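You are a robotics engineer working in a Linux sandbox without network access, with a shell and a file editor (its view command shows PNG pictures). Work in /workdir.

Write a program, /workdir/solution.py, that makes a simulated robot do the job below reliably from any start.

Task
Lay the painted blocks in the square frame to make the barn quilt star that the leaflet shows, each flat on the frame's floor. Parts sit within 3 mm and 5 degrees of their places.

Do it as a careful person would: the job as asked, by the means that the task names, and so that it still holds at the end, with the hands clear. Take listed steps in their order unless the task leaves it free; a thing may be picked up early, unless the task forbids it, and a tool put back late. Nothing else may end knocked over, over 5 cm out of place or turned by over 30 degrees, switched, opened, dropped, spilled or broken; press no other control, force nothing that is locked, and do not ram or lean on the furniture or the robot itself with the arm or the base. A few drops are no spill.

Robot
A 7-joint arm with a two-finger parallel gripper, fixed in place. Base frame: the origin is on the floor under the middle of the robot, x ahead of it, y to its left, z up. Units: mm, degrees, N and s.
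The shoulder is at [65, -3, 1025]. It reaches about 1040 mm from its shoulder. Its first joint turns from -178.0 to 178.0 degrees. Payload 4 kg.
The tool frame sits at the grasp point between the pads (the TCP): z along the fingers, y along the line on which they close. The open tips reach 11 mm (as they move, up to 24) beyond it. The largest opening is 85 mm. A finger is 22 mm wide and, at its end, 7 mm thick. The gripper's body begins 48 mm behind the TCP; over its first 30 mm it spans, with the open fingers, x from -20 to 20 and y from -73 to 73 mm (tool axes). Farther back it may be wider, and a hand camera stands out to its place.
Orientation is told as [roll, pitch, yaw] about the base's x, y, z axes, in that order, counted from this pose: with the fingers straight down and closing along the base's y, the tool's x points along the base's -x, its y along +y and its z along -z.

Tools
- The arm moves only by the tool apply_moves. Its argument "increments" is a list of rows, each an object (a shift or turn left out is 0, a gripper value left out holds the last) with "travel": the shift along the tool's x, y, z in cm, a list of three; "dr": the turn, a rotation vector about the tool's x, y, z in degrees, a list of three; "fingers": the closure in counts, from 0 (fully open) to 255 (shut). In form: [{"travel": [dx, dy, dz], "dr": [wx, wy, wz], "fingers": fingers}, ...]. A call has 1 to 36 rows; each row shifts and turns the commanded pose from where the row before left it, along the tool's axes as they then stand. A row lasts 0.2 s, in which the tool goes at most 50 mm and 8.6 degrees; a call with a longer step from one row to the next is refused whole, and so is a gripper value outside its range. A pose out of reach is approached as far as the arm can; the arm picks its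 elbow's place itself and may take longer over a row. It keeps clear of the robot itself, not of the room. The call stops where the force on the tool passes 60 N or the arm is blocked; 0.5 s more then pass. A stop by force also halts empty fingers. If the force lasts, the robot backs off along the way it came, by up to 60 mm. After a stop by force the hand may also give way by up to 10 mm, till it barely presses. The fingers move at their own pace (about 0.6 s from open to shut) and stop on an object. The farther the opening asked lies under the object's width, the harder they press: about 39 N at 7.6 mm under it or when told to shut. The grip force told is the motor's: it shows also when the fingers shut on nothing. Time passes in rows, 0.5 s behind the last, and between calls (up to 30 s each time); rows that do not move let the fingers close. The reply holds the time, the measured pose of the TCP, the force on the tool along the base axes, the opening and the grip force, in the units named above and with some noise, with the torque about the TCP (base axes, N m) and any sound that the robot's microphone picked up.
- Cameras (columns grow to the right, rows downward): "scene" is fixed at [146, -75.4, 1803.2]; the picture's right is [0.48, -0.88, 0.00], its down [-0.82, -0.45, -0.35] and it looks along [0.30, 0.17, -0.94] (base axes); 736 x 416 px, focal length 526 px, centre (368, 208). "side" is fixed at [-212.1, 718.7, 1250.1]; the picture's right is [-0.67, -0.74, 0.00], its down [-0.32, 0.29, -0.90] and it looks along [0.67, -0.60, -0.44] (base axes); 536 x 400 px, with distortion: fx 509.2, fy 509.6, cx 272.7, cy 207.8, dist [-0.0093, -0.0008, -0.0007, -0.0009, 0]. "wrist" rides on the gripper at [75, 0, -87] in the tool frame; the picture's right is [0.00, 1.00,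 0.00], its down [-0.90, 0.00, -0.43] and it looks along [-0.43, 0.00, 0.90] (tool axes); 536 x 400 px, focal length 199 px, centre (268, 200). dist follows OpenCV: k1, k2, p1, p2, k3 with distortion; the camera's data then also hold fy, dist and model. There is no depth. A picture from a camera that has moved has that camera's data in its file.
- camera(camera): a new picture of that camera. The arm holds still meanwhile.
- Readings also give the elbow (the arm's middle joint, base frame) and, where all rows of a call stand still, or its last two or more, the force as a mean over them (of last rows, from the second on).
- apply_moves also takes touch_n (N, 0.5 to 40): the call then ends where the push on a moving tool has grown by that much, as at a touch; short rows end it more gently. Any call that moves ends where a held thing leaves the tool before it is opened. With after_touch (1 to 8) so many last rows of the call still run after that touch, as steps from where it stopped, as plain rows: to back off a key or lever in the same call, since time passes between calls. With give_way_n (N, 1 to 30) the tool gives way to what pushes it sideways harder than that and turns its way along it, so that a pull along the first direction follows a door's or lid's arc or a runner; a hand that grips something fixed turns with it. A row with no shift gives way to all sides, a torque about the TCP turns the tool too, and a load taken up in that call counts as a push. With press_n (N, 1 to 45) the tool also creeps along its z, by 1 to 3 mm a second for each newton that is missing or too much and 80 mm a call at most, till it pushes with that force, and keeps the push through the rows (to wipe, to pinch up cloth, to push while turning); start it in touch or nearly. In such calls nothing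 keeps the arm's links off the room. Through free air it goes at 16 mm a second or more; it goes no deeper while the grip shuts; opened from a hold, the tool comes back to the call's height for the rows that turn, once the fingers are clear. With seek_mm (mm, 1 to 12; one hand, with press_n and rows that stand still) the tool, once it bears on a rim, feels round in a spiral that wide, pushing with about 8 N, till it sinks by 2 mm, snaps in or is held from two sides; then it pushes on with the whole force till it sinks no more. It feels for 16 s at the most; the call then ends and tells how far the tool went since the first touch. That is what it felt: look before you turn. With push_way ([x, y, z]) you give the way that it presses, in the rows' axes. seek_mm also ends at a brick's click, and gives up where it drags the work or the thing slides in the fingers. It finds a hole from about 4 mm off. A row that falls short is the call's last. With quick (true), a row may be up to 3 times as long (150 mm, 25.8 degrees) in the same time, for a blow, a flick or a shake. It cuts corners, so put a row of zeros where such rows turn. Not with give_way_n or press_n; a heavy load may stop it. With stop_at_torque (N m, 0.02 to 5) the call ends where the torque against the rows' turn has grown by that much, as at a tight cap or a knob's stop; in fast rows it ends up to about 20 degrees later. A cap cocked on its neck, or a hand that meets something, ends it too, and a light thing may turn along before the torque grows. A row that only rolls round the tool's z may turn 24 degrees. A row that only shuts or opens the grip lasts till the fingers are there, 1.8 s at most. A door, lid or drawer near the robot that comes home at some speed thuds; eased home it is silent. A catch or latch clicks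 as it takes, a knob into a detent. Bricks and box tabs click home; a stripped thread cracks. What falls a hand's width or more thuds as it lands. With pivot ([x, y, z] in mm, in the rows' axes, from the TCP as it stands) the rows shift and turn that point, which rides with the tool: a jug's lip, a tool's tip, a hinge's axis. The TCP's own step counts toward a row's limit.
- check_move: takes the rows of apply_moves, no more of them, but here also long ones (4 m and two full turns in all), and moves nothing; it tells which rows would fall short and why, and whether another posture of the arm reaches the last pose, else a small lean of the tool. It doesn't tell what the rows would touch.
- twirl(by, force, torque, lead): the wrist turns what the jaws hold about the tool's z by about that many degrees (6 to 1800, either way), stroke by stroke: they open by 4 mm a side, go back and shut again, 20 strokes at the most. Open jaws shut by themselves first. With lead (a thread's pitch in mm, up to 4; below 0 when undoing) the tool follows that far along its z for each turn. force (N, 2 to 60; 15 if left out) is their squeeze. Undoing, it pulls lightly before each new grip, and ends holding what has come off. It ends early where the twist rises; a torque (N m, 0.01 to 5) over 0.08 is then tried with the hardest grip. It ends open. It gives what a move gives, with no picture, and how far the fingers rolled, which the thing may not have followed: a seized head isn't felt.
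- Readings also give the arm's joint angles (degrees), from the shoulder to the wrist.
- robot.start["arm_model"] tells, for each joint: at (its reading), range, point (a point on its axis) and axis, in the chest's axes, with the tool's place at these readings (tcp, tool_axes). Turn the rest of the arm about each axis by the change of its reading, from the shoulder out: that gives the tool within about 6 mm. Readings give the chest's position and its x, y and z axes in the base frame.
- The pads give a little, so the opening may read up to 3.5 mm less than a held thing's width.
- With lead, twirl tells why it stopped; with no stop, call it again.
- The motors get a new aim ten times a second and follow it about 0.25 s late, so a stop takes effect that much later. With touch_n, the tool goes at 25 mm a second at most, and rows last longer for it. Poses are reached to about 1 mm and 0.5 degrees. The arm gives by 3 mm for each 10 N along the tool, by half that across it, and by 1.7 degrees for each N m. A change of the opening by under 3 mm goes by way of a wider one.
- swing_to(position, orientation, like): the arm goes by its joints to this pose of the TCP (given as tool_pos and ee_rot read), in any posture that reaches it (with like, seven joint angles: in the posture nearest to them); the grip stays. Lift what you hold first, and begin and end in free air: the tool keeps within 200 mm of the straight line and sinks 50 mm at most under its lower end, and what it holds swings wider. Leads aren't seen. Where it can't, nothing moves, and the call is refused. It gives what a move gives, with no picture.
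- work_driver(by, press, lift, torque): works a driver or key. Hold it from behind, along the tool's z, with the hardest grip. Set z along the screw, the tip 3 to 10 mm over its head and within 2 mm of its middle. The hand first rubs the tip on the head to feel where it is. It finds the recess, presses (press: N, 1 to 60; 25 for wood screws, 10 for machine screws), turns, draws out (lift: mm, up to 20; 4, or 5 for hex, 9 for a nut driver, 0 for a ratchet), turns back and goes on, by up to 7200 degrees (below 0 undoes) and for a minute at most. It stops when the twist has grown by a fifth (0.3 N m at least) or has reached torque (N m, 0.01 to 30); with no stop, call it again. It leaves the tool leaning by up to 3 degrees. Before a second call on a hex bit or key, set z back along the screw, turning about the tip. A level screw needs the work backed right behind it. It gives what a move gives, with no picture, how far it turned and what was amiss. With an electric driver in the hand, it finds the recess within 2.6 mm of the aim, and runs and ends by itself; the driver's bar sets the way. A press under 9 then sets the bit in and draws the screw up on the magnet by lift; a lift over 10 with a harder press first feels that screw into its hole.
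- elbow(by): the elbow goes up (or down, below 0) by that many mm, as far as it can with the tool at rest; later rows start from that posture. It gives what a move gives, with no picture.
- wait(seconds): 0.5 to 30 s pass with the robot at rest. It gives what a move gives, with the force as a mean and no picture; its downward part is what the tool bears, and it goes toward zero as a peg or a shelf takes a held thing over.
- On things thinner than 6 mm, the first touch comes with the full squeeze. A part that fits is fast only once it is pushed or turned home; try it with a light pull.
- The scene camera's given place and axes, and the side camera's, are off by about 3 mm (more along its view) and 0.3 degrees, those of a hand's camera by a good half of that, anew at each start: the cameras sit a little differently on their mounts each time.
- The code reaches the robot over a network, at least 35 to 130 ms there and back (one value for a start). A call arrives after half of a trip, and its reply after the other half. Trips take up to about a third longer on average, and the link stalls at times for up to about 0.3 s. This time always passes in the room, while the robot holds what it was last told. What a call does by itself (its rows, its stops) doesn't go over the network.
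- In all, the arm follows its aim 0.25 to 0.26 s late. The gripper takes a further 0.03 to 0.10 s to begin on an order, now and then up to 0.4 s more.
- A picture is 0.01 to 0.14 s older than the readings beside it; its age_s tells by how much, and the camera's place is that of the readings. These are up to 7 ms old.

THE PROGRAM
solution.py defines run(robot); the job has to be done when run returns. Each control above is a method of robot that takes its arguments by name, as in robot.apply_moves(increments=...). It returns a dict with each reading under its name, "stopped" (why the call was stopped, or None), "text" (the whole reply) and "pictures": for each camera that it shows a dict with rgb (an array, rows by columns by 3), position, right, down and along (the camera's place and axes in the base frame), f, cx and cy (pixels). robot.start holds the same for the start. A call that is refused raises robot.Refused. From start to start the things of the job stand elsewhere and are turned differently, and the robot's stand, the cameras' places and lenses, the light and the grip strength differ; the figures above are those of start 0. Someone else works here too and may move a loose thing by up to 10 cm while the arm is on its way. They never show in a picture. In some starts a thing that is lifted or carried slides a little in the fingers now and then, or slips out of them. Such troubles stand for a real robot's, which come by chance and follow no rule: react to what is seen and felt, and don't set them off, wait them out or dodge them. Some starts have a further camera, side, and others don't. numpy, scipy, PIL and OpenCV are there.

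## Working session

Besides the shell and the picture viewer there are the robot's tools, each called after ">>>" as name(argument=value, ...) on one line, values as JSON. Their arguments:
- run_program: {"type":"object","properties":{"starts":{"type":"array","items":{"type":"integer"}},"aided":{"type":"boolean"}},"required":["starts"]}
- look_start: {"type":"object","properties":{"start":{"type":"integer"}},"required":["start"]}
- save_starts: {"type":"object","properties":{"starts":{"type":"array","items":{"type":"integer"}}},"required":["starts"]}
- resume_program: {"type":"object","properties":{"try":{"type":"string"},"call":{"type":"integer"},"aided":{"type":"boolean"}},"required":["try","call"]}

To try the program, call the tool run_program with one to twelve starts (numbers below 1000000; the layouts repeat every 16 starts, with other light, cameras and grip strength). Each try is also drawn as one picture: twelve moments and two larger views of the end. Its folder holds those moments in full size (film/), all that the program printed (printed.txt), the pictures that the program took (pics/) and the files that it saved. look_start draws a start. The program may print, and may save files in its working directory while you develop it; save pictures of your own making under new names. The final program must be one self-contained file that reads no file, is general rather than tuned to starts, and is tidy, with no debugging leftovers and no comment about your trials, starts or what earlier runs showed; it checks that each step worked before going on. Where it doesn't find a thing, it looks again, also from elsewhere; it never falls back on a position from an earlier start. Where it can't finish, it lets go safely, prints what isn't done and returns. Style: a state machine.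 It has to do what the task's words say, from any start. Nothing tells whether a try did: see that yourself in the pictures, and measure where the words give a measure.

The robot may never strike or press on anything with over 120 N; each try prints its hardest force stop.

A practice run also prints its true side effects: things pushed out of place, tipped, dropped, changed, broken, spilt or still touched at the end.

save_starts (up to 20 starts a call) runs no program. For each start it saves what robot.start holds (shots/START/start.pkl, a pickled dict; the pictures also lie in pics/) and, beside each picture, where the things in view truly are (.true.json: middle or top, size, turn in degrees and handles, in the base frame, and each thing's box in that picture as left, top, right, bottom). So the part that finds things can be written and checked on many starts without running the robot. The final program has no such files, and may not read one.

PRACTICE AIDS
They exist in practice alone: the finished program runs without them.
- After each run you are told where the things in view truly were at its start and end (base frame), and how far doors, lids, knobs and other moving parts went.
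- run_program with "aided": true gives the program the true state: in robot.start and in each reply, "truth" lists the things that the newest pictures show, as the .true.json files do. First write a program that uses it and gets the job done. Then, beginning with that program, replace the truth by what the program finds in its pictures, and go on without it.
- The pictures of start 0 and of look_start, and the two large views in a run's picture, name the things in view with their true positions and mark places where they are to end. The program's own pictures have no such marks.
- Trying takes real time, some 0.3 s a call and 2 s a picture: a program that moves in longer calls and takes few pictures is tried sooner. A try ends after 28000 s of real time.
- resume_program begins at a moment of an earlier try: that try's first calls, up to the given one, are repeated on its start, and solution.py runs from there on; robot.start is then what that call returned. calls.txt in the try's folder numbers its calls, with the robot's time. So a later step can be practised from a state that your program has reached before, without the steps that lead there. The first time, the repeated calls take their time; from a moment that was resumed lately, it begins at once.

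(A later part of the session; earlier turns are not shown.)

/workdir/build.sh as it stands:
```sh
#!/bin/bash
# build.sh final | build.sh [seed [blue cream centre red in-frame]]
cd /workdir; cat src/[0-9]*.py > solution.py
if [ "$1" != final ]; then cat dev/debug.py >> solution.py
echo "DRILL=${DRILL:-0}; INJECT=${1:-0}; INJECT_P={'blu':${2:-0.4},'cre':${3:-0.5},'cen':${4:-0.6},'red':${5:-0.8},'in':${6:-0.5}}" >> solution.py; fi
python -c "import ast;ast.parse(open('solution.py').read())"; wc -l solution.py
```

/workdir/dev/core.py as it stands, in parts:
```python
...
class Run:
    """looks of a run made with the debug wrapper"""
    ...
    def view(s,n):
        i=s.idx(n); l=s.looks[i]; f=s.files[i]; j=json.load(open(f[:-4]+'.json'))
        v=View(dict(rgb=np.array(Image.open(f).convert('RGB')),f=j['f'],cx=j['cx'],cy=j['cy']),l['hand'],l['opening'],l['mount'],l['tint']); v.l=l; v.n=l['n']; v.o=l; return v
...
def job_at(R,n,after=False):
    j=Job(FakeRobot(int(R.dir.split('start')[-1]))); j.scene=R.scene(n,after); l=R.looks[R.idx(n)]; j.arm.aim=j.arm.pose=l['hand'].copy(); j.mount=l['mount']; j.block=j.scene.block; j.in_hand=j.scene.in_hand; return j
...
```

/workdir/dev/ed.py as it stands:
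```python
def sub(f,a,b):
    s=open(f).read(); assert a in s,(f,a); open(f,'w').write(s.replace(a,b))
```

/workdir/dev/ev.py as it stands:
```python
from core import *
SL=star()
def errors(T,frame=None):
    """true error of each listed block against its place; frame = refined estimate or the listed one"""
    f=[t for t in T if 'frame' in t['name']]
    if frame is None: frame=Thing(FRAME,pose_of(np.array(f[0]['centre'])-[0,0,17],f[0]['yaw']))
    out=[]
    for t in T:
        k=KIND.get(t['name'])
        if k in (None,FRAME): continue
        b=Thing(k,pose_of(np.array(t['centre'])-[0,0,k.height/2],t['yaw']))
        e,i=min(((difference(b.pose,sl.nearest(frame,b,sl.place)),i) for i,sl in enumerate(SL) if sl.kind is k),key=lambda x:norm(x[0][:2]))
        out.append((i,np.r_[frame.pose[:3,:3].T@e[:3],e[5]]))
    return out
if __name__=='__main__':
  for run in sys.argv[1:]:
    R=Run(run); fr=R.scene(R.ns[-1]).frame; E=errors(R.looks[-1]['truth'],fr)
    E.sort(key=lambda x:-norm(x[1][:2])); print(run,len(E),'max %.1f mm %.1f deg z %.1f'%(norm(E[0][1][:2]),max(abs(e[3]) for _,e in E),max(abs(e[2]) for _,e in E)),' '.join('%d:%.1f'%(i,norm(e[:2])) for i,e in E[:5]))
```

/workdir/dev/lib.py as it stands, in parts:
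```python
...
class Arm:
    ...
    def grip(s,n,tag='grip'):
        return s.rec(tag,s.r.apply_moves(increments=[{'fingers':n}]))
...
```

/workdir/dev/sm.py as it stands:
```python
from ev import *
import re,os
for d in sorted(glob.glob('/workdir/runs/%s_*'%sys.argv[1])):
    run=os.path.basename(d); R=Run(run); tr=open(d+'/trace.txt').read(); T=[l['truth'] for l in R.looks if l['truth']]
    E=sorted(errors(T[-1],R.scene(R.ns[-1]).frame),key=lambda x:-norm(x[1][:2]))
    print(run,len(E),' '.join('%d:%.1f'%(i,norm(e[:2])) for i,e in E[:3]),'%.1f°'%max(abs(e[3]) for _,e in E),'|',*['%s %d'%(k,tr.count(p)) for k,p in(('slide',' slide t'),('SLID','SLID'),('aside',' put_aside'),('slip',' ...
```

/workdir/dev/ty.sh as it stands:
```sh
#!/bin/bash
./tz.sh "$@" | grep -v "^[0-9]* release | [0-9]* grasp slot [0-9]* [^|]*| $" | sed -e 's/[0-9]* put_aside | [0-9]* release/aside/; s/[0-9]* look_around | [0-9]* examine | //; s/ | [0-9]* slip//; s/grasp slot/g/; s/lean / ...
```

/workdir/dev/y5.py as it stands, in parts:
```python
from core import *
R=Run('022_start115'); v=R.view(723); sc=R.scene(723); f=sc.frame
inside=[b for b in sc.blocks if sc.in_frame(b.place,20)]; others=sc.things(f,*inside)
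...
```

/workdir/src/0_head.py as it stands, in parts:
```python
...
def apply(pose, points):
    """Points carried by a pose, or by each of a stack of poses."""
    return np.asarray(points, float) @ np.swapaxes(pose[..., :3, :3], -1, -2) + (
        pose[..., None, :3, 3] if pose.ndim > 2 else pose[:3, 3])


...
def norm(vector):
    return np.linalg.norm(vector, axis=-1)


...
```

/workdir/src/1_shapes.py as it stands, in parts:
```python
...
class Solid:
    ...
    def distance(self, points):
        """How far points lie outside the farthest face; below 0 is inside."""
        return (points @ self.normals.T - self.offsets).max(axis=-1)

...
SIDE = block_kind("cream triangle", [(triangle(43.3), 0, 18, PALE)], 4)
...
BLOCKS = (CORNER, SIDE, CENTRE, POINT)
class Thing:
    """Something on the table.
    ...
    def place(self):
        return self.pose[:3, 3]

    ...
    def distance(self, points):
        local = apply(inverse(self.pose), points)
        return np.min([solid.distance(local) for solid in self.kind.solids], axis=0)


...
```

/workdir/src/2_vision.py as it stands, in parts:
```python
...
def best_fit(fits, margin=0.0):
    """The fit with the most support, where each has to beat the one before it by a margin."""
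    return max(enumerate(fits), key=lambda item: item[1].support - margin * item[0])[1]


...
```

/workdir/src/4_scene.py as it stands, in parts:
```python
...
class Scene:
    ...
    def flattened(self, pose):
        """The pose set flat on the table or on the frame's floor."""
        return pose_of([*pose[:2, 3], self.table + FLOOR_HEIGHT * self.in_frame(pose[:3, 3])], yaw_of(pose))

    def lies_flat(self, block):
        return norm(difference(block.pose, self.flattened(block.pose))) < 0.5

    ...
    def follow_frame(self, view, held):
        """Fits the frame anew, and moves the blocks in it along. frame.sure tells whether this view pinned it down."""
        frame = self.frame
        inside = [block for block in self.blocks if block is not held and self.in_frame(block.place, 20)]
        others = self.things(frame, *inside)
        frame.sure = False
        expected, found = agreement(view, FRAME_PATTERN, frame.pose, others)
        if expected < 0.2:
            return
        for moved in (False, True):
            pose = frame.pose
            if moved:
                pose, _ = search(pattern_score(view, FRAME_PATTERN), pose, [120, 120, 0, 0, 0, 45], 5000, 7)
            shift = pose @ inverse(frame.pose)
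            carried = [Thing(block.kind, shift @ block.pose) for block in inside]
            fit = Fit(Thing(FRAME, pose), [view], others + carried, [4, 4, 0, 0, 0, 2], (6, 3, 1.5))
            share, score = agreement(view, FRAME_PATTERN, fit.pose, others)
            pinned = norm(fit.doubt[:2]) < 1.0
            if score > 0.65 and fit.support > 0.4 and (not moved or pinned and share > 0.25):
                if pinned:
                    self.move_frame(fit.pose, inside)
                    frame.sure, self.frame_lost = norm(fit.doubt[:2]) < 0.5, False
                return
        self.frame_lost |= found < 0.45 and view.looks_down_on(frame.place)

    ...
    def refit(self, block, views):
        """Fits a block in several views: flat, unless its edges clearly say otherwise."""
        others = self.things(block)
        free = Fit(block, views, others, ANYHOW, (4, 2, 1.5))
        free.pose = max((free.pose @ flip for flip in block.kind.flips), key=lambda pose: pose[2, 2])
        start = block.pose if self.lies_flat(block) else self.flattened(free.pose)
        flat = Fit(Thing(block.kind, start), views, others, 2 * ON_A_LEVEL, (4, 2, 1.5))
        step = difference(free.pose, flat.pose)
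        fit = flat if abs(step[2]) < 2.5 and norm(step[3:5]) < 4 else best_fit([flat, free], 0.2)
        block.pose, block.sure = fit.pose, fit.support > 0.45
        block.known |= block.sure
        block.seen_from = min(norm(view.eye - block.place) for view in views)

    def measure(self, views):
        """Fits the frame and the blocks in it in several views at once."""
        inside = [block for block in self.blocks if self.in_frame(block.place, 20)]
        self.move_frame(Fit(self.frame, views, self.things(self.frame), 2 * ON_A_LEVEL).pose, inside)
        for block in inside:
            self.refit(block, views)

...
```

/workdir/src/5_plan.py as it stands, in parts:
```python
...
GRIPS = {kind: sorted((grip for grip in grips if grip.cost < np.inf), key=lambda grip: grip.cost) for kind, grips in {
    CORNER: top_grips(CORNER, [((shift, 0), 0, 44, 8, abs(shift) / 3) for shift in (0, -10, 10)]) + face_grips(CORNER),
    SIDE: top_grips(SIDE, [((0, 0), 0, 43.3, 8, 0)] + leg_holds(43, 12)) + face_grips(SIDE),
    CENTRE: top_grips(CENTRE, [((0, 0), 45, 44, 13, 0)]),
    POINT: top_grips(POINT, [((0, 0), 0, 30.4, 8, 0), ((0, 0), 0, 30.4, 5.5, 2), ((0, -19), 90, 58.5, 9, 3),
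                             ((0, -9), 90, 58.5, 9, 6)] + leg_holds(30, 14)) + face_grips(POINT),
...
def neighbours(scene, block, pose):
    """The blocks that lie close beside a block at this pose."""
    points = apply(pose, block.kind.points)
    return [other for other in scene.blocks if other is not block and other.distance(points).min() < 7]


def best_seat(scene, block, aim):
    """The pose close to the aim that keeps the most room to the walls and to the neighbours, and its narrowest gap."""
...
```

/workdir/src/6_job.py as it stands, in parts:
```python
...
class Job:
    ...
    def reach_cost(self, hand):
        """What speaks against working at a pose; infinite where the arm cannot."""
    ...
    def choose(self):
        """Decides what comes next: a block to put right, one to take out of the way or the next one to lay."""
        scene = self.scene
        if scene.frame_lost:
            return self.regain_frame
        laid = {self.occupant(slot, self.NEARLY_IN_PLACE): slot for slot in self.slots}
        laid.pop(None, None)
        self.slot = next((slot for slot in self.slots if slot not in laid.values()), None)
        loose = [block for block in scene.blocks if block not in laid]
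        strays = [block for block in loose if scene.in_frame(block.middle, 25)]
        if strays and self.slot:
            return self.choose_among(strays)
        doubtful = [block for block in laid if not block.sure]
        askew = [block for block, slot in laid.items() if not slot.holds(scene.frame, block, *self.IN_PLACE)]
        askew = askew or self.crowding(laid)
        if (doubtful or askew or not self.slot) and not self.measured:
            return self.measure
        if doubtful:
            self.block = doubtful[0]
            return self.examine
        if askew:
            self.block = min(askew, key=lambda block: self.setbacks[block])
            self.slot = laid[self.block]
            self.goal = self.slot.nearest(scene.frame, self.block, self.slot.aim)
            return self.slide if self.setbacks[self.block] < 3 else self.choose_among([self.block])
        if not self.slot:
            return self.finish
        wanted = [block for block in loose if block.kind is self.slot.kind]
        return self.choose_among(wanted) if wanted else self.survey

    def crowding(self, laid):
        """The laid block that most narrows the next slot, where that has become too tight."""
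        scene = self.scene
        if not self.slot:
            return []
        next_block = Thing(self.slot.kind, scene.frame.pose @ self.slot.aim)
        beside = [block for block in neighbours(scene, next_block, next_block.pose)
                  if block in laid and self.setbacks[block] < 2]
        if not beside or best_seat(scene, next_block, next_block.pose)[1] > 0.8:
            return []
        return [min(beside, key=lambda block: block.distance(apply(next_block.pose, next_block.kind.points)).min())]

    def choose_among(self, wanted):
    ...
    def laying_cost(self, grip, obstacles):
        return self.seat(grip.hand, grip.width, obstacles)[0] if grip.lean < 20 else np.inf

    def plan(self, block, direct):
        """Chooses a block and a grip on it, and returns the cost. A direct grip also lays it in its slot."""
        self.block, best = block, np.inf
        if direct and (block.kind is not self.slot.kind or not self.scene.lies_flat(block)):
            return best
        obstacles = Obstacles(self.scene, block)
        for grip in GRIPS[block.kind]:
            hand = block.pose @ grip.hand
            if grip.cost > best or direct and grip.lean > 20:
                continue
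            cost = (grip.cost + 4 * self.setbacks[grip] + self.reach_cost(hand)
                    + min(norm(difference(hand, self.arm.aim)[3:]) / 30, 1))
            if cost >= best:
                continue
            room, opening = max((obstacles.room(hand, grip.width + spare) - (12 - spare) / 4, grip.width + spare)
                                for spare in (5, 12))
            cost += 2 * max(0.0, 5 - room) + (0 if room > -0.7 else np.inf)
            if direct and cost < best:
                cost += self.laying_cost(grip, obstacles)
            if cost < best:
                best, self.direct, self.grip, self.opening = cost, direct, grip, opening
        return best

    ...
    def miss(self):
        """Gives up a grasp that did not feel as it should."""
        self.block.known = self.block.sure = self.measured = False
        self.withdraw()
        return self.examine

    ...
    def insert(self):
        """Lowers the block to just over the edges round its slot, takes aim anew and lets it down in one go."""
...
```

View /workdir/v/b.png

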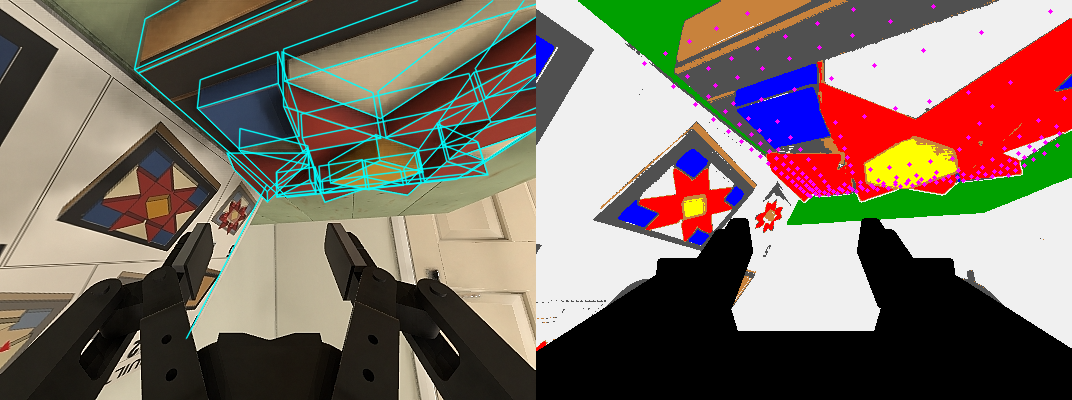

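```bash
cd /workdir; python - <<'E'
import sys; sys.path.insert(0,'dev')
from ed import sub
f='src/4_scene.py'
sub(f,'''        fit = flat if abs(step[2]) < 2.5 and norm(step[3:5]) < 4 else best_fit([flat, free], 0.2)
        block.pose, block.sure = fit.pose, fit.support > 0.45
''','''        lift = apply(free.pose, block.kind.corners)[:, 2].max() - flat.pose[2, 3] - block.kind.height
        level = -5 < lift < 2.5 or abs(step[2]) < 2.5 and norm(step[3:5]) < 4
        fit = flat if lift < -5 else best_fit([flat, free], 0.2)
        block.pose, block.sure = self.flattened(fit.pose) if level else fit.pose, fit.support > 0.45
''')
sub(f,'''            if score > 0.65 and fit.support > 0.4 and (not moved or pinned and share > 0.25):
''','''            likely = score > 0.65 and fit.support > 0.4
            if likely and pinned and share > 0.25 if moved else likely or pinned and fit.support > 0.8:
''')
f='src/6_job.py'
sub(f,'''            cost = (grip.cost + 4 * self.setbacks[grip] + self.reach_cost(hand)
''','''            cost = (grip.cost + 4 * (self.setbacks[grip] + self.setbacks[grip.width]) + self.reach_cost(hand)
''')
sub(f,'''        self.block.known = self.block.sure = self.measured = False
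''','''        self.block.known = self.block.sure = self.measured = False
        self.setbacks[self.grip.width] += 2
''')
sub(f,'''        wanted = [block for block in loose if block.kind is self.slot.kind]
''','''        wanted = self.hemming(laid) or [block for block in loose if block.kind is self.slot.kind]
''')
sub(f,'''    def crowding(self, laid):
        """The laid block that most narrows the next slot, where that has become too tight."""
        scene = self.scene
        if not self.slot:
            return []
        next_block = Thing(self.slot.kind, scene.frame.pose @ self.slot.aim)
        beside = [block for block in neighbours(scene, next_block, next_block.pose)
                  if block in laid and self.setbacks[block] < 2]
        if not beside or best_seat(scene, next_block, next_block.pose)[1] > 0.8:
            return []
        return [min(beside, key=lambda block: block.distance(apply(next_block.pose, next_block.kind.points)).min())]
''','''    def beside_slot(self, laid):
        """A block as it is to lie in the next slot, and the laid blocks close beside it, the nearest first."""
        next_block = Thing(self.slot.kind, self.scene.frame.pose @ self.slot.aim)
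        points = apply(next_block.pose, next_block.kind.points)
        beside = [block for block in neighbours(self.scene, next_block, next_block.pose) if block in laid]
        return next_block, sorted(beside, key=lambda block: block.distance(points).min())

    def crowding(self, laid):
        """The laid block that most narrows the next slot, where that has become too tight."""
        next_block, beside = self.beside_slot(laid)
        beside = [block for block in beside if self.setbacks[block] < 2]
        return beside[:1] if beside and best_seat(self.scene, next_block, next_block.pose)[1] <= 0.8 else []

    def hemming(self, laid):
        """The blocks of later steps that lie beside the next slot, if they leave the fingers no room there."""
        later = [block for block in self.beside_slot(laid)[1] if BLOCKS.index(block.kind) > BLOCKS.index(self.slot.kind)]
        obstacles = self.obstacles()
        if later and not any(self.laying_cost(grip, obstacles) < self.DROP_COST for grip in GRIPS[self.slot.kind]):
            return later
        return []
''')
sub(f,'''        askew = askew or self.crowding(laid)
''','''        if self.slot and not askew:
            askew = self.crowding(laid)
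''')
E
sed -n '/def refit/,/seen_from = min/p' src/4_scene.py; ./build.sh 3 0.2 0.2 0.35 0.3 0.65; cd dev; cat > y6.py <<'E'
from core import *
R=Run('022_start115'); v=R.view(723); sc=R.scene(723); sc.follow_frame(v,None); print(sc.frame_lost,sc.frame.sure)
R=Run('022_start108')
for n in (748,1074,1501):
    ns=[x for x in R.ns if x<=n][-4:]; V=[R.view(k) for k in ns]; sc=R.scene(ns[-1]); sc.measure(V); print([(sc.lies_flat(b),b.sure) for b in sc.blocks if b.kind is SIDE])
for n in (1754,1790):
    j=job_at(R,n); j.in_hand=None; j.measured=True; t=time.time(); s=j.choose(); print(s.__name__,j.block.kind.name,j.block.place.round(),j.direct,j.slots.index(j.slot),time.time()-t)
E
python y6.py
```

```text
    def refit(self, block, views):
        """Fits a block in several views: flat, unless its edges clearly say otherwise."""
        others = self.things(block)
        free = Fit(block, views, others, ANYHOW, (4, 2, 1.5))
        free.pose = max((free.pose @ flip for flip in block.kind.flips), key=lambda pose: pose[2, 2])
        start = block.pose if self.lies_flat(block) else self.flattened(free.pose)
        flat = Fit(Thing(block.kind, start), views, others, 2 * ON_A_LEVEL, (4, 2, 1.5))
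        step = difference(free.pose, flat.pose)
        lift = apply(free.pose, block.kind.corners)[:, 2].max() - flat.pose[2, 3] - block.kind.height
        level = -5 < lift < 2.5 or abs(step[2]) < 2.5 and norm(step[3:5]) < 4
        fit = flat if lift < -5 else best_fit([flat, free], 0.2)
        block.pose, block.sure = self.flattened(fit.pose) if level else fit.pose, fit.support > 0.45
        block.known |= block.sure
        block.seen_from = min(norm(view.eye - block.place) for view in views)
2007 solution.py
False True
[(np.True_, np.True_), (np.True_, np.True_), (np.True_, np.True_), (np.True_, np.True_)]
[(np.True_, np.True_), (np.True_, np.True_), (np.True_, np.True_), (np.True_, np.True_)]
[(np.True_, np.True_), (np.True_, np.True_), (np.True_, np.True_), (np.True_, np.True_)]
approach cream triangle [ 381. -237.  740.] True 6 0.16441035270690918
approach red triangle [530.  -2. 767.] False 6 0.48129844665527344
```

```bash
cd /workdir; python - <<'E'
import sys; sys.path.insert(0,'dev')
from ed import sub
f='src/4_scene.py'
sub(f,'''        lift = apply(free.pose, block.kind.corners)[:, 2].max() - flat.pose[2, 3] - block.kind.height
        level = -5 < lift < 2.5 or abs(step[2]) < 2.5 and norm(step[3:5]) < 4
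        fit = flat if lift < -5 else best_fit([flat, free], 0.2)
''','''        level = step[2] < 2.5 and norm(step[3:5]) < 4
        fit = best_fit([flat, free], 0.2)
''')
sub(f,'''            if likely and pinned and share > 0.25 if moved else likely or pinned and fit.support > 0.8:
''','''            if moved:
                likely = likely and pinned and share > 0.25
            else:
                likely = likely or pinned and fit.support > 0.8
            if likely:
''')
sub('src/6_job.py','''        later = [block for block in self.beside_slot(laid)[1] if BLOCKS.index(block.kind) > BLOCKS.index(self.slot.kind)]
        obstacles = self.obstacles()
''','''        step, obstacles = BLOCKS.index(self.slot.kind), self.obstacles()
        later = [block for block in self.beside_slot(laid)[1] if BLOCKS.index(block.kind) > step]
''')
E
./build.sh 4 0.2 0.2 0.35 0.3 0.65; cd dev; python y6.py;  for r in 101 103 110 111; do ./ty.sh 022_start$r | grep -i "miss\|make_room\|EXC\|back_off\|regain\|survey" | tail -n +2 | cut -c1-300; done
```

```text
2010 solution.py
False True
[(np.True_, np.True_), (np.True_, np.True_), (np.True_, np.True_), (np.True_, np.True_)]
[(np.True_, np.True_), (np.True_, np.True_), (np.True_, np.True_), (np.True_, np.True_)]
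[(np.True_, np.True_), (np.True_, np.True_), (np.True_, np.True_), (np.True_, np.True_)]
approach cream triangle [ 381. -237.  740.] True 6 0.1627366542816162
approach red triangle [530.  -2. 767.] False 6 0.4997732639312744
147 miss | 150 examine | 158 found [570 -51 749 0] T [571, -51, 749], 0) | 160 g 4  | 
```

>>> run_program(starts=[100,105,108,109,114,115,129,136], aided=true)

```text
start 100: the program ran to its end; ended at 2124 s after 1176 calls; force stops 0; side effects: none; picture: runs/023_start100/film.png
truly, at the start (base frame, mm): square quilt frame middle [446.0, 64.0, 757.0], turned -86.0 degrees; blue square block middle [324.0, -376.0, 749.0], turned 68.0 degrees; large cream triangle middle [684.0, -248.0, 749.0], turned 80.0 degrees; small red triangle middle [451.0, -177.0, 755.0], turned 175.0 degrees; small red triangle middle [628.0, 110.0, 755.0], turned -107.0 degrees; blue square block middle [323.0, 585.0, 749.0], turned -164.0 degrees; large cream triangle middle [373.0, -276.0, 749.0], turned 95.0 degrees; small red triangle middle [516.0, -290.0, 755.0], turned 178.0 degrees; small red triangle middle [574.0, -126.0, 755.0], turned 129.0 degrees; blue square block middle [298.0, 283.0, 749.0], turned 116.0 degrees; large cream triangle middle [667.0, 457.0, 749.0], turned -155.0 degrees; small red triangle middle [665.0, 347.0, 755.0], turned -52.0 degrees; small red triangle middle [397.0, 440.0, 755.0], turned -116.0 degrees; blue square block middle [280.0, 106.0, 749.0], turned 98.0 degrees; large cream triangle middle [478.0, 261.0, 749.0], turned -112.0 degrees; small red triangle middle [388.0, 291.0, 755.0], turned -81.0 degrees
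truly, at the end (base frame, mm): square quilt frame middle [446.0, 64.0, 757.0], turned -86.0 degrees; blue square block middle [383.0, -9.0, 776.0], turned 94.0 degrees; large cream triangle middle [378.0, 59.0, 776.0], turned -86.0 degrees; small red triangle middle [476.0, 122.0, 782.0], turned -131.0 degrees; small red triangle middle [483.0, 9.0, 782.0], turned -41.0 degrees; blue square block middle [519.0, 1.0, 776.0], turned -175.0 degrees; large cream triangle middle [440.0, 131.0, 776.0], turned -176.0 degrees; small red triangle middle [408.0, 118.0, 782.0], turned 139.0 degrees; small red triangle middle [500.0, 102.0, 782.0], turned 49.0 degrees; blue square block middle [373.0, 127.0, 776.0], turned 94.0 degrees; large cream triangle middle [451.0, -5.0, 776.0], turned 4.0 degrees; small red triangle middle [387.0, 93.0, 782.0], turned 140.0 degrees; small red triangle middle [391.0, 26.0, 782.0], turned -130.0 degrees; blue square block middle [509.0, 137.0, 776.0], turned 94.0 degrees; large cream triangle middle [514.0, 69.0, 776.0], turned 94.0 degrees; small red triangle middle [459.0, 61.0, 818.0], turned 114.0 degrees
Not finished (too many searches of the table). Not in place: 1 x red triangle.

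start 105: the program ran to its end; ended at 1445 s after 733 calls; force stops 0; side effects: none; picture: runs/023_start105/film.png
truly, at the start (base frame, mm): square quilt frame middle [501.0, 113.0, 757.0], turned -179.0 degrees; blue square block middle [281.0, -184.0, 749.0], turned 135.0 degrees; large cream triangle middle [431.0, -192.0, 749.0], turned -10.0 degrees; small red triangle middle [492.0, -56.0, 755.0], turned 59.0 degrees; small red triangle middle [331.0, 84.0, 755.0], turned 124.0 degrees; blue square block middle [560.0, 467.0, 749.0], turned 121.0 degrees; large cream triangle middle [534.0, -152.0, 749.0], turned 70.0 degrees; small red triangle middle [615.0, -67.0, 755.0], turned -1.0 degrees; small red triangle middle [603.0, -249.0, 755.0], turned -26.0 degrees; blue square block middle [369.0, 351.0, 749.0], turned -153.0 degrees; large cream triangle middle [379.0, 512.0, 749.0], turned 87.0 degrees; small red triangle middle [658.0, 545.0, 755.0], turned -167.0 degrees; small red triangle middle [692.0, 428.0, 755.0], turned -154.0 degrees; blue square block middle [344.0, 260.0, 749.0], turned 167.0 degrees; large cream triangle middle [477.0, 275.0, 749.0], turned -167.0 degrees; small red triangle middle [589.0, 299.0, 755.0], turned 106.0 degrees
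truly, at the end (base frame, mm): square quilt frame middle [501.0, 113.0, 757.0], turned -179.0 degrees; blue square block middle [570.0, 45.0, 776.0], turned -179.0 degrees; large cream triangle middle [433.0, 112.0, 776.0], turned -89.0 degrees; small red triangle middle [557.0, 147.0, 782.0], turned 46.0 degrees; small red triangle middle [535.0, 169.0, 782.0], turned -135.0 degrees; blue square block middle [434.0, 44.0, 776.0], turned 91.0 degrees; large cream triangle middle [500.0, 181.0, 776.0], turned -180.0 degrees; small red triangle middle [444.0, 146.0, 782.0], turned -44.0 degrees; small red triangle middle [445.0, 79.0, 782.0], turned -135.0 degrees; blue square block middle [433.0, 180.0, 776.0], turned 91.0 degrees; large cream triangle middle [503.0, 44.0, 776.0], turned 1.0 degrees; small red triangle middle [658.0, 545.0, 755.0], turned -167.0 degrees; small red triangle middle [692.0, 428.0, 755.0], turned -154.0 degrees; blue square block middle [569.0, 182.0, 776.0], turned 91.0 degrees; large cream triangle middle [570.0, 114.0, 776.0], turned 91.0 degrees; small red triangle middle [467.0, 170.0, 782.0], turned 135.0 degrees
Not finished (too many tries to reach a block). Not in place: 2 x red triangle.

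start 108: the program ran to its end; ended at 1172 s after 695 calls; force stops 0; side effects: none; picture: runs/023_start108/film.png
truly, at the start (base frame, mm): square quilt frame middle [504.0, 58.0, 757.0], turned -97.0 degrees; blue square block middle [313.0, -273.0, 749.0], turned 106.0 degrees; large cream triangle middle [548.0, -131.0, 749.0], turned 157.0 degrees; small red triangle middle [461.0, -396.0, 755.0], turned -165.0 degrees; small red triangle middle [500.0, -252.0, 755.0], turned 76.0 degrees; blue square block middle [388.0, 472.0, 749.0], turned -151.0 degrees; large cream triangle middle [418.0, -203.0, 749.0], turned -106.0 degrees; small red triangle middle [633.0, -136.0, 755.0], turned 89.0 degrees; small red triangle middle [580.0, -264.0, 755.0], turned -160.0 degrees; blue square block middle [317.0, -37.0, 749.0], turned 71.0 degrees; large cream triangle middle [531.0, 493.0, 749.0], turned -45.0 degrees; small red triangle middle [519.0, 361.0, 755.0], turned -75.0 degrees; small red triangle middle [445.0, 366.0, 755.0], turned 58.0 degrees; blue square block middle [309.0, 229.0, 749.0], turned -51.0 degrees; large cream triangle middle [424.0, 241.0, 749.0], turned -87.0 degrees; small red triangle middle [586.0, 266.0, 755.0], turned -41.0 degrees
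truly, at the end (base frame, mm): square quilt frame middle [504.0, 58.0, 757.0], turned -97.0 degrees; blue square block middle [563.0, -17.0, 776.0], turned 173.0 degrees; large cream triangle middle [511.0, 127.0, 776.0], turned 173.0 degrees; small red triangle middle [564.0, 86.0, 782.0], turned 38.0 degrees; small red triangle middle [451.0, 98.0, 782.0], turned -52.0 degrees; blue square block middle [579.0, 118.0, 776.0], turned 173.0 degrees; large cream triangle middle [495.0, -10.0, 776.0], turned -7.0 degrees; small red triangle middle [464.0, 6.0, 782.0], turned 38.0 degrees; small red triangle middle [530.0, -4.0, 782.0], turned -51.0 degrees; blue square block middle [444.0, 134.0, 776.0], turned 83.0 degrees; large cream triangle middle [572.0, 50.0, 776.0], turned 83.0 degrees; small red triangle middle [443.0, 31.0, 782.0], turned -141.0 degrees; small red triangle middle [544.0, 110.0, 782.0], turned -141.0 degrees; blue square block middle [428.0, -1.0, 776.0], turned -97.0 degrees; large cream triangle middle [436.0, 67.0, 776.0], turned -97.0 degrees; small red triangle middle [477.0, 119.0, 782.0], turned 128.0 degrees
The star is laid.

start 109: the program ran to its end; ended at 1048 s after 677 calls; force stops 0; side effects: none; picture: runs/023_start109/film.png
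truly, at the start (base frame, mm): square quilt frame middle [371.0, 378.0, 757.0], turned -37.0 degrees; blue square block middle [527.0, 299.0, 749.0], turned -128.0 degrees; large cream triangle middle [693.0, -52.0, 749.0], turned -98.0 degrees; small red triangle middle [743.0, 229.0, 755.0], turned 49.0 degrees; small red triangle middle [773.0, 61.0, 755.0], turned -179.0 degrees; blue square block middle [423.0, 631.0, 749.0], turned -53.0 degrees; large cream triangle middle [667.0, 251.0, 749.0], turned -143.0 degrees; small red triangle middle [742.0, 381.0, 755.0], turned 137.0 degrees; small red triangle middle [562.0, 211.0, 755.0], turned 153.0 degrees; blue square block middle [36.0, 576.0, 749.0], turned 20.0 degrees; large cream triangle middle [157.0, 516.0, 749.0], turned 15.0 degrees; small red triangle middle [299.0, 749.0, 755.0], turned 94.0 degrees; small red triangle middle [535.0, 460.0, 755.0], turned 145.0 degrees; blue square block middle [106.0, 432.0, 749.0], turned -65.0 degrees; large cream triangle middle [94.0, 621.0, 749.0], turned -52.0 degrees; small red triangle middle [308.0, 628.0, 755.0], turned 57.0 degrees
truly, at the end (base frame, mm): square quilt frame middle [370.0, 380.0, 757.0], turned -37.0 degrees; blue square block middle [356.0, 475.0, 776.0], turned -127.0 degrees; large cream triangle middle [424.0, 338.0, 776.0], turned 53.0 degrees; small red triangle middle [364.0, 314.0, 782.0], turned -82.0 degrees; small red triangle middle [396.0, 318.0, 782.0], turned 98.0 degrees; blue square block middle [384.0, 285.0, 776.0], turned -37.0 degrees; large cream triangle middle [314.0, 420.0, 776.0], turned -126.0 degrees; small red triangle middle [432.0, 406.0, 782.0], turned -171.0 degrees; small red triangle middle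 [345.0, 441.0, 782.0], turned -81.0 degrees; blue square block middle [465.0, 394.0, 776.0], turned -37.0 degrees; large cream triangle middle [411.0, 435.0, 776.0], turned 143.0 degrees; small red triangle middle [436.0, 371.0, 782.0], turned -172.0 degrees; small red triangle middle [378.0, 445.0, 782.0], turned 99.0 degrees; blue square block middle [275.0, 366.0, 776.0], turned -127.0 degrees; large cream triangle middle [330.0, 324.0, 776.0], turned -37.0 degrees; small red triangle middle [309.0, 353.0, 782.0], turned 8.0 degrees
The star is laid.

start 114: the program ran to its end; ended at 1159 s after 707 calls; force stops 0; side effects: none; picture: runs/023_start114/film.png
truly, at the start (base frame, mm): square quilt frame middle [478.0, 50.0, 757.0], turned -90.0 degrees; blue square block middle [582.0, -178.0, 749.0], turned 155.0 degrees; large cream triangle middle [412.0, -291.0, 749.0], turned -21.0 degrees; small red triangle middle [669.0, -296.0, 755.0], turned -47.0 degrees; small red triangle middle [306.0, -59.0, 755.0], turned -2.0 degrees; blue square block middle [507.0, 344.0, 749.0], turned -70.0 degrees; large cream triangle middle [486.0, -157.0, 749.0], turned -79.0 degrees; small red triangle middle [573.0, -361.0, 755.0], turned 115.0 degrees; small red triangle middle [304.0, 80.0, 755.0], turned 85.0 degrees; blue square block middle [593.0, 300.0, 749.0], turned 175.0 degrees; large cream triangle middle [387.0, 445.0, 749.0], turned 34.0 degrees; small red triangle middle [631.0, 173.0, 755.0], turned 71.0 degrees; small red triangle middle [674.0, 325.0, 755.0], turned 18.0 degrees; blue square block middle [307.0, 315.0, 749.0], turned 85.0 degrees; large cream triangle middle [416.0, 266.0, 749.0], turned -65.0 degrees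; small red triangle middle [289.0, 218.0, 755.0], turned -56.0 degrees
truly, at the end (base frame, mm): square quilt frame middle [478.0, 50.0, 757.0], turned -90.0 degrees; blue square block middle [546.0, 118.0, 776.0], turned 180.0 degrees; large cream triangle middle [547.0, 51.0, 776.0], turned 90.0 degrees; small red triangle middle [511.0, -7.0, 782.0], turned -45.0 degrees; small red triangle middle [421.0, 83.0, 782.0], turned -45.0 degrees; blue square block middle [546.0, -18.0, 776.0], turned 90.0 degrees; large cream triangle middle [478.0, 118.0, 776.0], turned 180.0 degrees; small red triangle middle [535.0, 15.0, 782.0], turned 135.0 degrees; small red triangle middle [511.0, 106.0, 782.0], turned -135.0 degrees; blue square block middle [410.0, 118.0, 776.0], turned 180.0 degrees; large cream triangle middle [478.0, -18.0, 776.0], turned 0.0 degrees; small red triangle middle [445.0, 108.0, 782.0], turned 135.0 degrees; small red triangle middle [444.0, -7.0, 782.0], turned 45.0 degrees; blue square block middle [410.0, -18.0, 776.0], turned 0.0 degrees; large cream triangle middle [410.0, 50.0, 776.0], turned -90.0 degrees; small red triangle middle [421.0, 16.0, 782.0], turned -134.0 degrees
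The star is laid.

start 115: the program ran to its end; ended at 1097 s after 681 calls; force stops 0; side effects: none; picture: runs/023_start115/film.png
truly, at the start (base frame, mm): square quilt frame middle [441.0, 443.0, 757.0], turned 134.0 degrees; blue square block middle [527.0, 37.0, 749.0], turned -59.0 degrees; large cream triangle middle [720.0, 146.0, 749.0], turned 177.0 degrees; small red triangle middle [723.0, 280.0, 755.0], turned 67.0 degrees; small red triangle middle [651.0, 332.0, 755.0], turned -86.0 degrees; blue square block middle [72.0, 564.0, 749.0], turned 80.0 degrees; large cream triangle middle [622.0, 85.0, 749.0], turned 42.0 degrees; small red triangle middle [866.0, 336.0, 755.0], turned -67.0 degrees; small red triangle middle [552.0, 302.0, 755.0], turned 98.0 degrees; blue square block middle [122.0, 480.0, 749.0], turned -60.0 degrees; large cream triangle middle [347.0, 724.0, 749.0], turned -54.0 degrees; small red triangle middle [171.0, 402.0, 755.0], turned 168.0 degrees; small red triangle middle [202.0, 699.0, 755.0], turned -6.0 degrees; blue square block middle [238.0, 336.0, 749.0], turned -89.0 degrees; large cream triangle middle [216.0, 506.0, 749.0], turned 167.0 degrees; small red triangle middle [122.0, 626.0, 755.0], turned 170.0 degrees
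truly, at the end (base frame, mm): square quilt frame middle [441.0, 443.0, 757.0], turned 134.0 degrees; blue square block middle [537.0, 441.0, 776.0], turned -46.0 degrees; large cream triangle middle [391.0, 396.0, 776.0], turned -47.0 degrees; small red triangle middle [424.0, 379.0, 782.0], turned -91.0 degrees; small red triangle middle [377.0, 461.0, 782.0], turned 179.0 degrees; blue square block middle [438.0, 347.0, 776.0], turned 134.0 degrees; large cream triangle middle [393.0, 493.0, 776.0], turned -136.0 degrees; small red triangle middle [505.0, 459.0, 782.0], turned -1.0 degrees; small red triangle middle [426.0, 508.0, 782.0], turned -91.0 degrees; blue square block middle [344.0, 446.0, 776.0], turned -46.0 degrees; large cream triangle middle [487.0, 393.0, 776.0], turned 44.0 degrees; small red triangle middle [375.0, 428.0, 782.0], turned -1.0 degrees; small red triangle middle [456.0, 377.0, 782.0], turned 89.0 degrees; blue square block middle [443.0, 540.0, 776.0], turned -137.0 degrees; large cream triangle middle [491.0, 490.0, 776.0], turned 134.0 degrees; small red triangle middle [504.0, 424.0, 782.0], turned -2.0 degrees
The star is laid.

start 129: the program ran to its end; ended at 1548 s after 936 calls; force stops 0; side effects: none; picture: runs/023_start129/film.png
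truly, at the start (base frame, mm): square quilt frame middle [524.0, 12.0, 757.0], turned -99.0 degrees; blue square block middle [313.0, -315.0, 749.0], turned -5.0 degrees; large cream triangle middle [405.0, -496.0, 749.0], turned 131.0 degrees; small red triangle middle [567.0, -278.0, 755.0], turned 109.0 degrees; small red triangle middle [620.0, -385.0, 755.0], turned 110.0 degrees; blue square block middle [334.0, 173.0, 749.0], turned -5.0 degrees; large cream triangle middle [481.0, -190.0, 749.0], turned -107.0 degrees; small red triangle middle [601.0, -160.0, 755.0], turned -9.0 degrees; small red triangle middle [445.0, -362.0, 755.0], turned 109.0 degrees; blue square block middle [427.0, 271.0, 749.0], turned -84.0 degrees; large cream triangle middle [323.0, 322.0, 749.0], turned 134.0 degrees; small red triangle middle [780.0, 329.0, 755.0], turned 86.0 degrees; small red triangle middle [536.0, 199.0, 755.0], turned -47.0 degrees; blue square block middle [420.0, 379.0, 749.0], turned 177.0 degrees; large cream triangle middle [319.0, -89.0, 749.0], turned -37.0 degrees; small red triangle middle [328.0, 446.0, 755.0], turned -57.0 degrees
truly, at the end (base frame, mm): square quilt frame middle [525.0, 16.0, 757.0], turned -98.0 degrees; blue square block middle [602.0, 73.0, 776.0], turned -8.0 degrees; large cream triangle middle [593.0, 7.0, 776.0], turned -98.0 degrees; small red triangle middle [586.0, 41.0, 782.0], turned 36.0 degrees; small red triangle middle [463.0, -9.0, 782.0], turned -143.0 degrees; blue square block middle [467.0, 93.0, 776.0], turned -8.0 degrees; large cream triangle middle [533.0, 84.0, 776.0], turned 172.0 degrees; small red triangle middle [577.0, -26.0, 782.0], turned 127.0 degrees; small red triangle middle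 [567.0, 69.0, 782.0], turned -142.0 degrees; blue square block middle [448.0, -42.0, 776.0], turned -98.0 degrees; large cream triangle middle [457.0, 26.0, 776.0], turned -98.0 degrees; small red triangle middle [551.0, -46.0, 782.0], turned -54.0 degrees; small red triangle middle [499.0, 76.0, 782.0], turned 127.0 degrees; blue square block middle [583.0, -61.0, 776.0], turned 172.0 degrees; large cream triangle middle [516.0, -52.0, 776.0], turned -8.0 degrees; small red triangle middle [484.0, -37.0, 782.0], turned 37.0 degrees
The star is laid.

start 136: the program ran to its end; ended at 1067 s after 600 calls; force stops 0; side effects: none; picture: runs/023_start136/film.png
truly, at the start (base frame, mm): square quilt frame middle [479.0, 392.0, 757.0], turned 47.0 degrees; blue square block middle [589.0, -4.0, 749.0], turned -147.0 degrees; large cream triangle middle [650.0, 143.0, 749.0], turned 121.0 degrees; small red triangle middle [391.0, 152.0, 755.0], turned 117.0 degrees; small red triangle middle [693.0, 242.0, 755.0], turned -103.0 degrees; blue square block middle [158.0, 451.0, 749.0], turned 107.0 degrees; large cream triangle middle [746.0, 328.0, 749.0], turned -51.0 degrees; small red triangle middle [600.0, 229.0, 755.0], turned -36.0 degrees; small red triangle middle [676.0, 405.0, 755.0], turned 142.0 degrees; blue square block middle [158.0, 714.0, 749.0], turned -96.0 degrees; large cream triangle middle [123.0, 550.0, 749.0], turned 32.0 degrees; small red triangle middle [213.0, 779.0, 755.0], turned -79.0 degrees; small red triangle middle [286.0, 692.0, 755.0], turned -96.0 degrees; blue square block middle [352.0, 261.0, 749.0], turned -171.0 degrees; large cream triangle middle [350.0, 583.0, 749.0], turned -4.0 degrees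; small red triangle middle [269.0, 421.0, 755.0], turned 95.0 degrees
truly, at the end (base frame, mm): square quilt frame middle [479.0, 392.0, 757.0], turned 47.0 degrees; blue square block middle [482.0, 296.0, 776.0], turned -133.0 degrees; large cream triangle middle [429.0, 439.0, 776.0], turned -133.0 degrees; small red triangle middle [415.0, 373.0, 782.0], turned 2.0 degrees; small red triangle middle [465.0, 327.0, 782.0], turned -88.0 degrees; blue square block middle [383.0, 389.0, 776.0], turned 47.0 degrees; large cream triangle middle [528.0, 345.0, 776.0], turned 48.0 degrees; small red triangle middle [460.0, 456.0, 782.0], turned -88.0 degrees; small red triangle middle [495.0, 456.0, 782.0], turned 91.0 degrees; blue square block middle [575.0, 395.0, 776.0], turned -133.0 degrees; large cream triangle middle [433.0, 341.0, 776.0], turned -43.0 degrees; small red triangle middle [492.0, 613.0, 755.0], turned -44.0 degrees; small red triangle middle [543.0, 377.0, 782.0], turned 3.0 degrees; blue square block middle [475.0, 488.0, 776.0], turned -133.0 degrees; large cream triangle middle [526.0, 441.0, 776.0], turned 137.0 degrees; small red triangle middle [414.0, 407.0, 782.0], turned -178.0 degrees
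Not finished (too many stops of the arm). Not in place: 1 x red triangle.
```

```bash
cd /workdir/dev; python sm.py 023
```

```text
023_start100 15 16:53.5 1:1.8 13:1.7 179.2° | slide 2 SLID 1 aside 5 slip 7 ins 17 exam 20 meas 5 lost 23 new 37 | 2082
023_start105 15 10:395.2 10:302.7 0:1.3 32.7° | slide 1 aside 2 slip 3 ins 16 exam 4 meas 2 lost 8 new 10 | 1377
023_start108 15 13:2.1 4:1.7 15:1.3 0.8° | slide 3 SLID 2 aside 3 slip 3 ins 22 exam 7 meas 6 lost 5 new 10 | 1213
023_start109 15 15:2.3 5:1.9 12:1.8 179.6° | SLID 1 aside 6 slip 3 ins 22 exam 6 meas 4 lost 5 new 8 | 1100
023_start114 15 11:1.8 4:1.7 16:1.5 1.0° | slide 1 SLID 2 aside 5 slip 5 ins 17 exam 6 meas 3 lost 3 new 8 | 1171
023_start115 15 14:2.4 12:1.7 13:1.6 179.6° | aside 4 slip 2 ins 22 exam 4 meas 5 lost 6 new 10 | 1146
023_start129 15 16:2.2 4:1.8 12:1.7 180.0° | slide 1 SLID 3 aside 8 slip 6 ins 26 exam 11 meas 6 lost 7 new 16 | 1596
023_start136 15 9:157.3 11:2.3 9:1.9 136.3° | slide 17 slip 3 ins 18 exam 4 meas 4 stop 16 lost 4 new 7 | 1071
```

```bash
cd /workdir && wc -l src/*.py && ls && ls runs 2>/dev/null | tail -20
```

```text
  102 src/0_head.py
  197 src/1_shapes.py
  258 src/2_vision.py
  146 src/3_arm.py
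  372 src/4_scene.py
  182 src/5_plan.py
  662 src/6_job.py
 1919 total
build.sh
dev
pics
runs
shots
solution.py
src
start0
v
021_start102
021_start107
021_start113
021_start120
022_start101
022_start103
022_start106
022_start108
022_start110
022_start111
022_start112
022_start115
023_start100
023_start105
023_start108
023_start109
023_start114
023_start115
023_start129
023_start136
```

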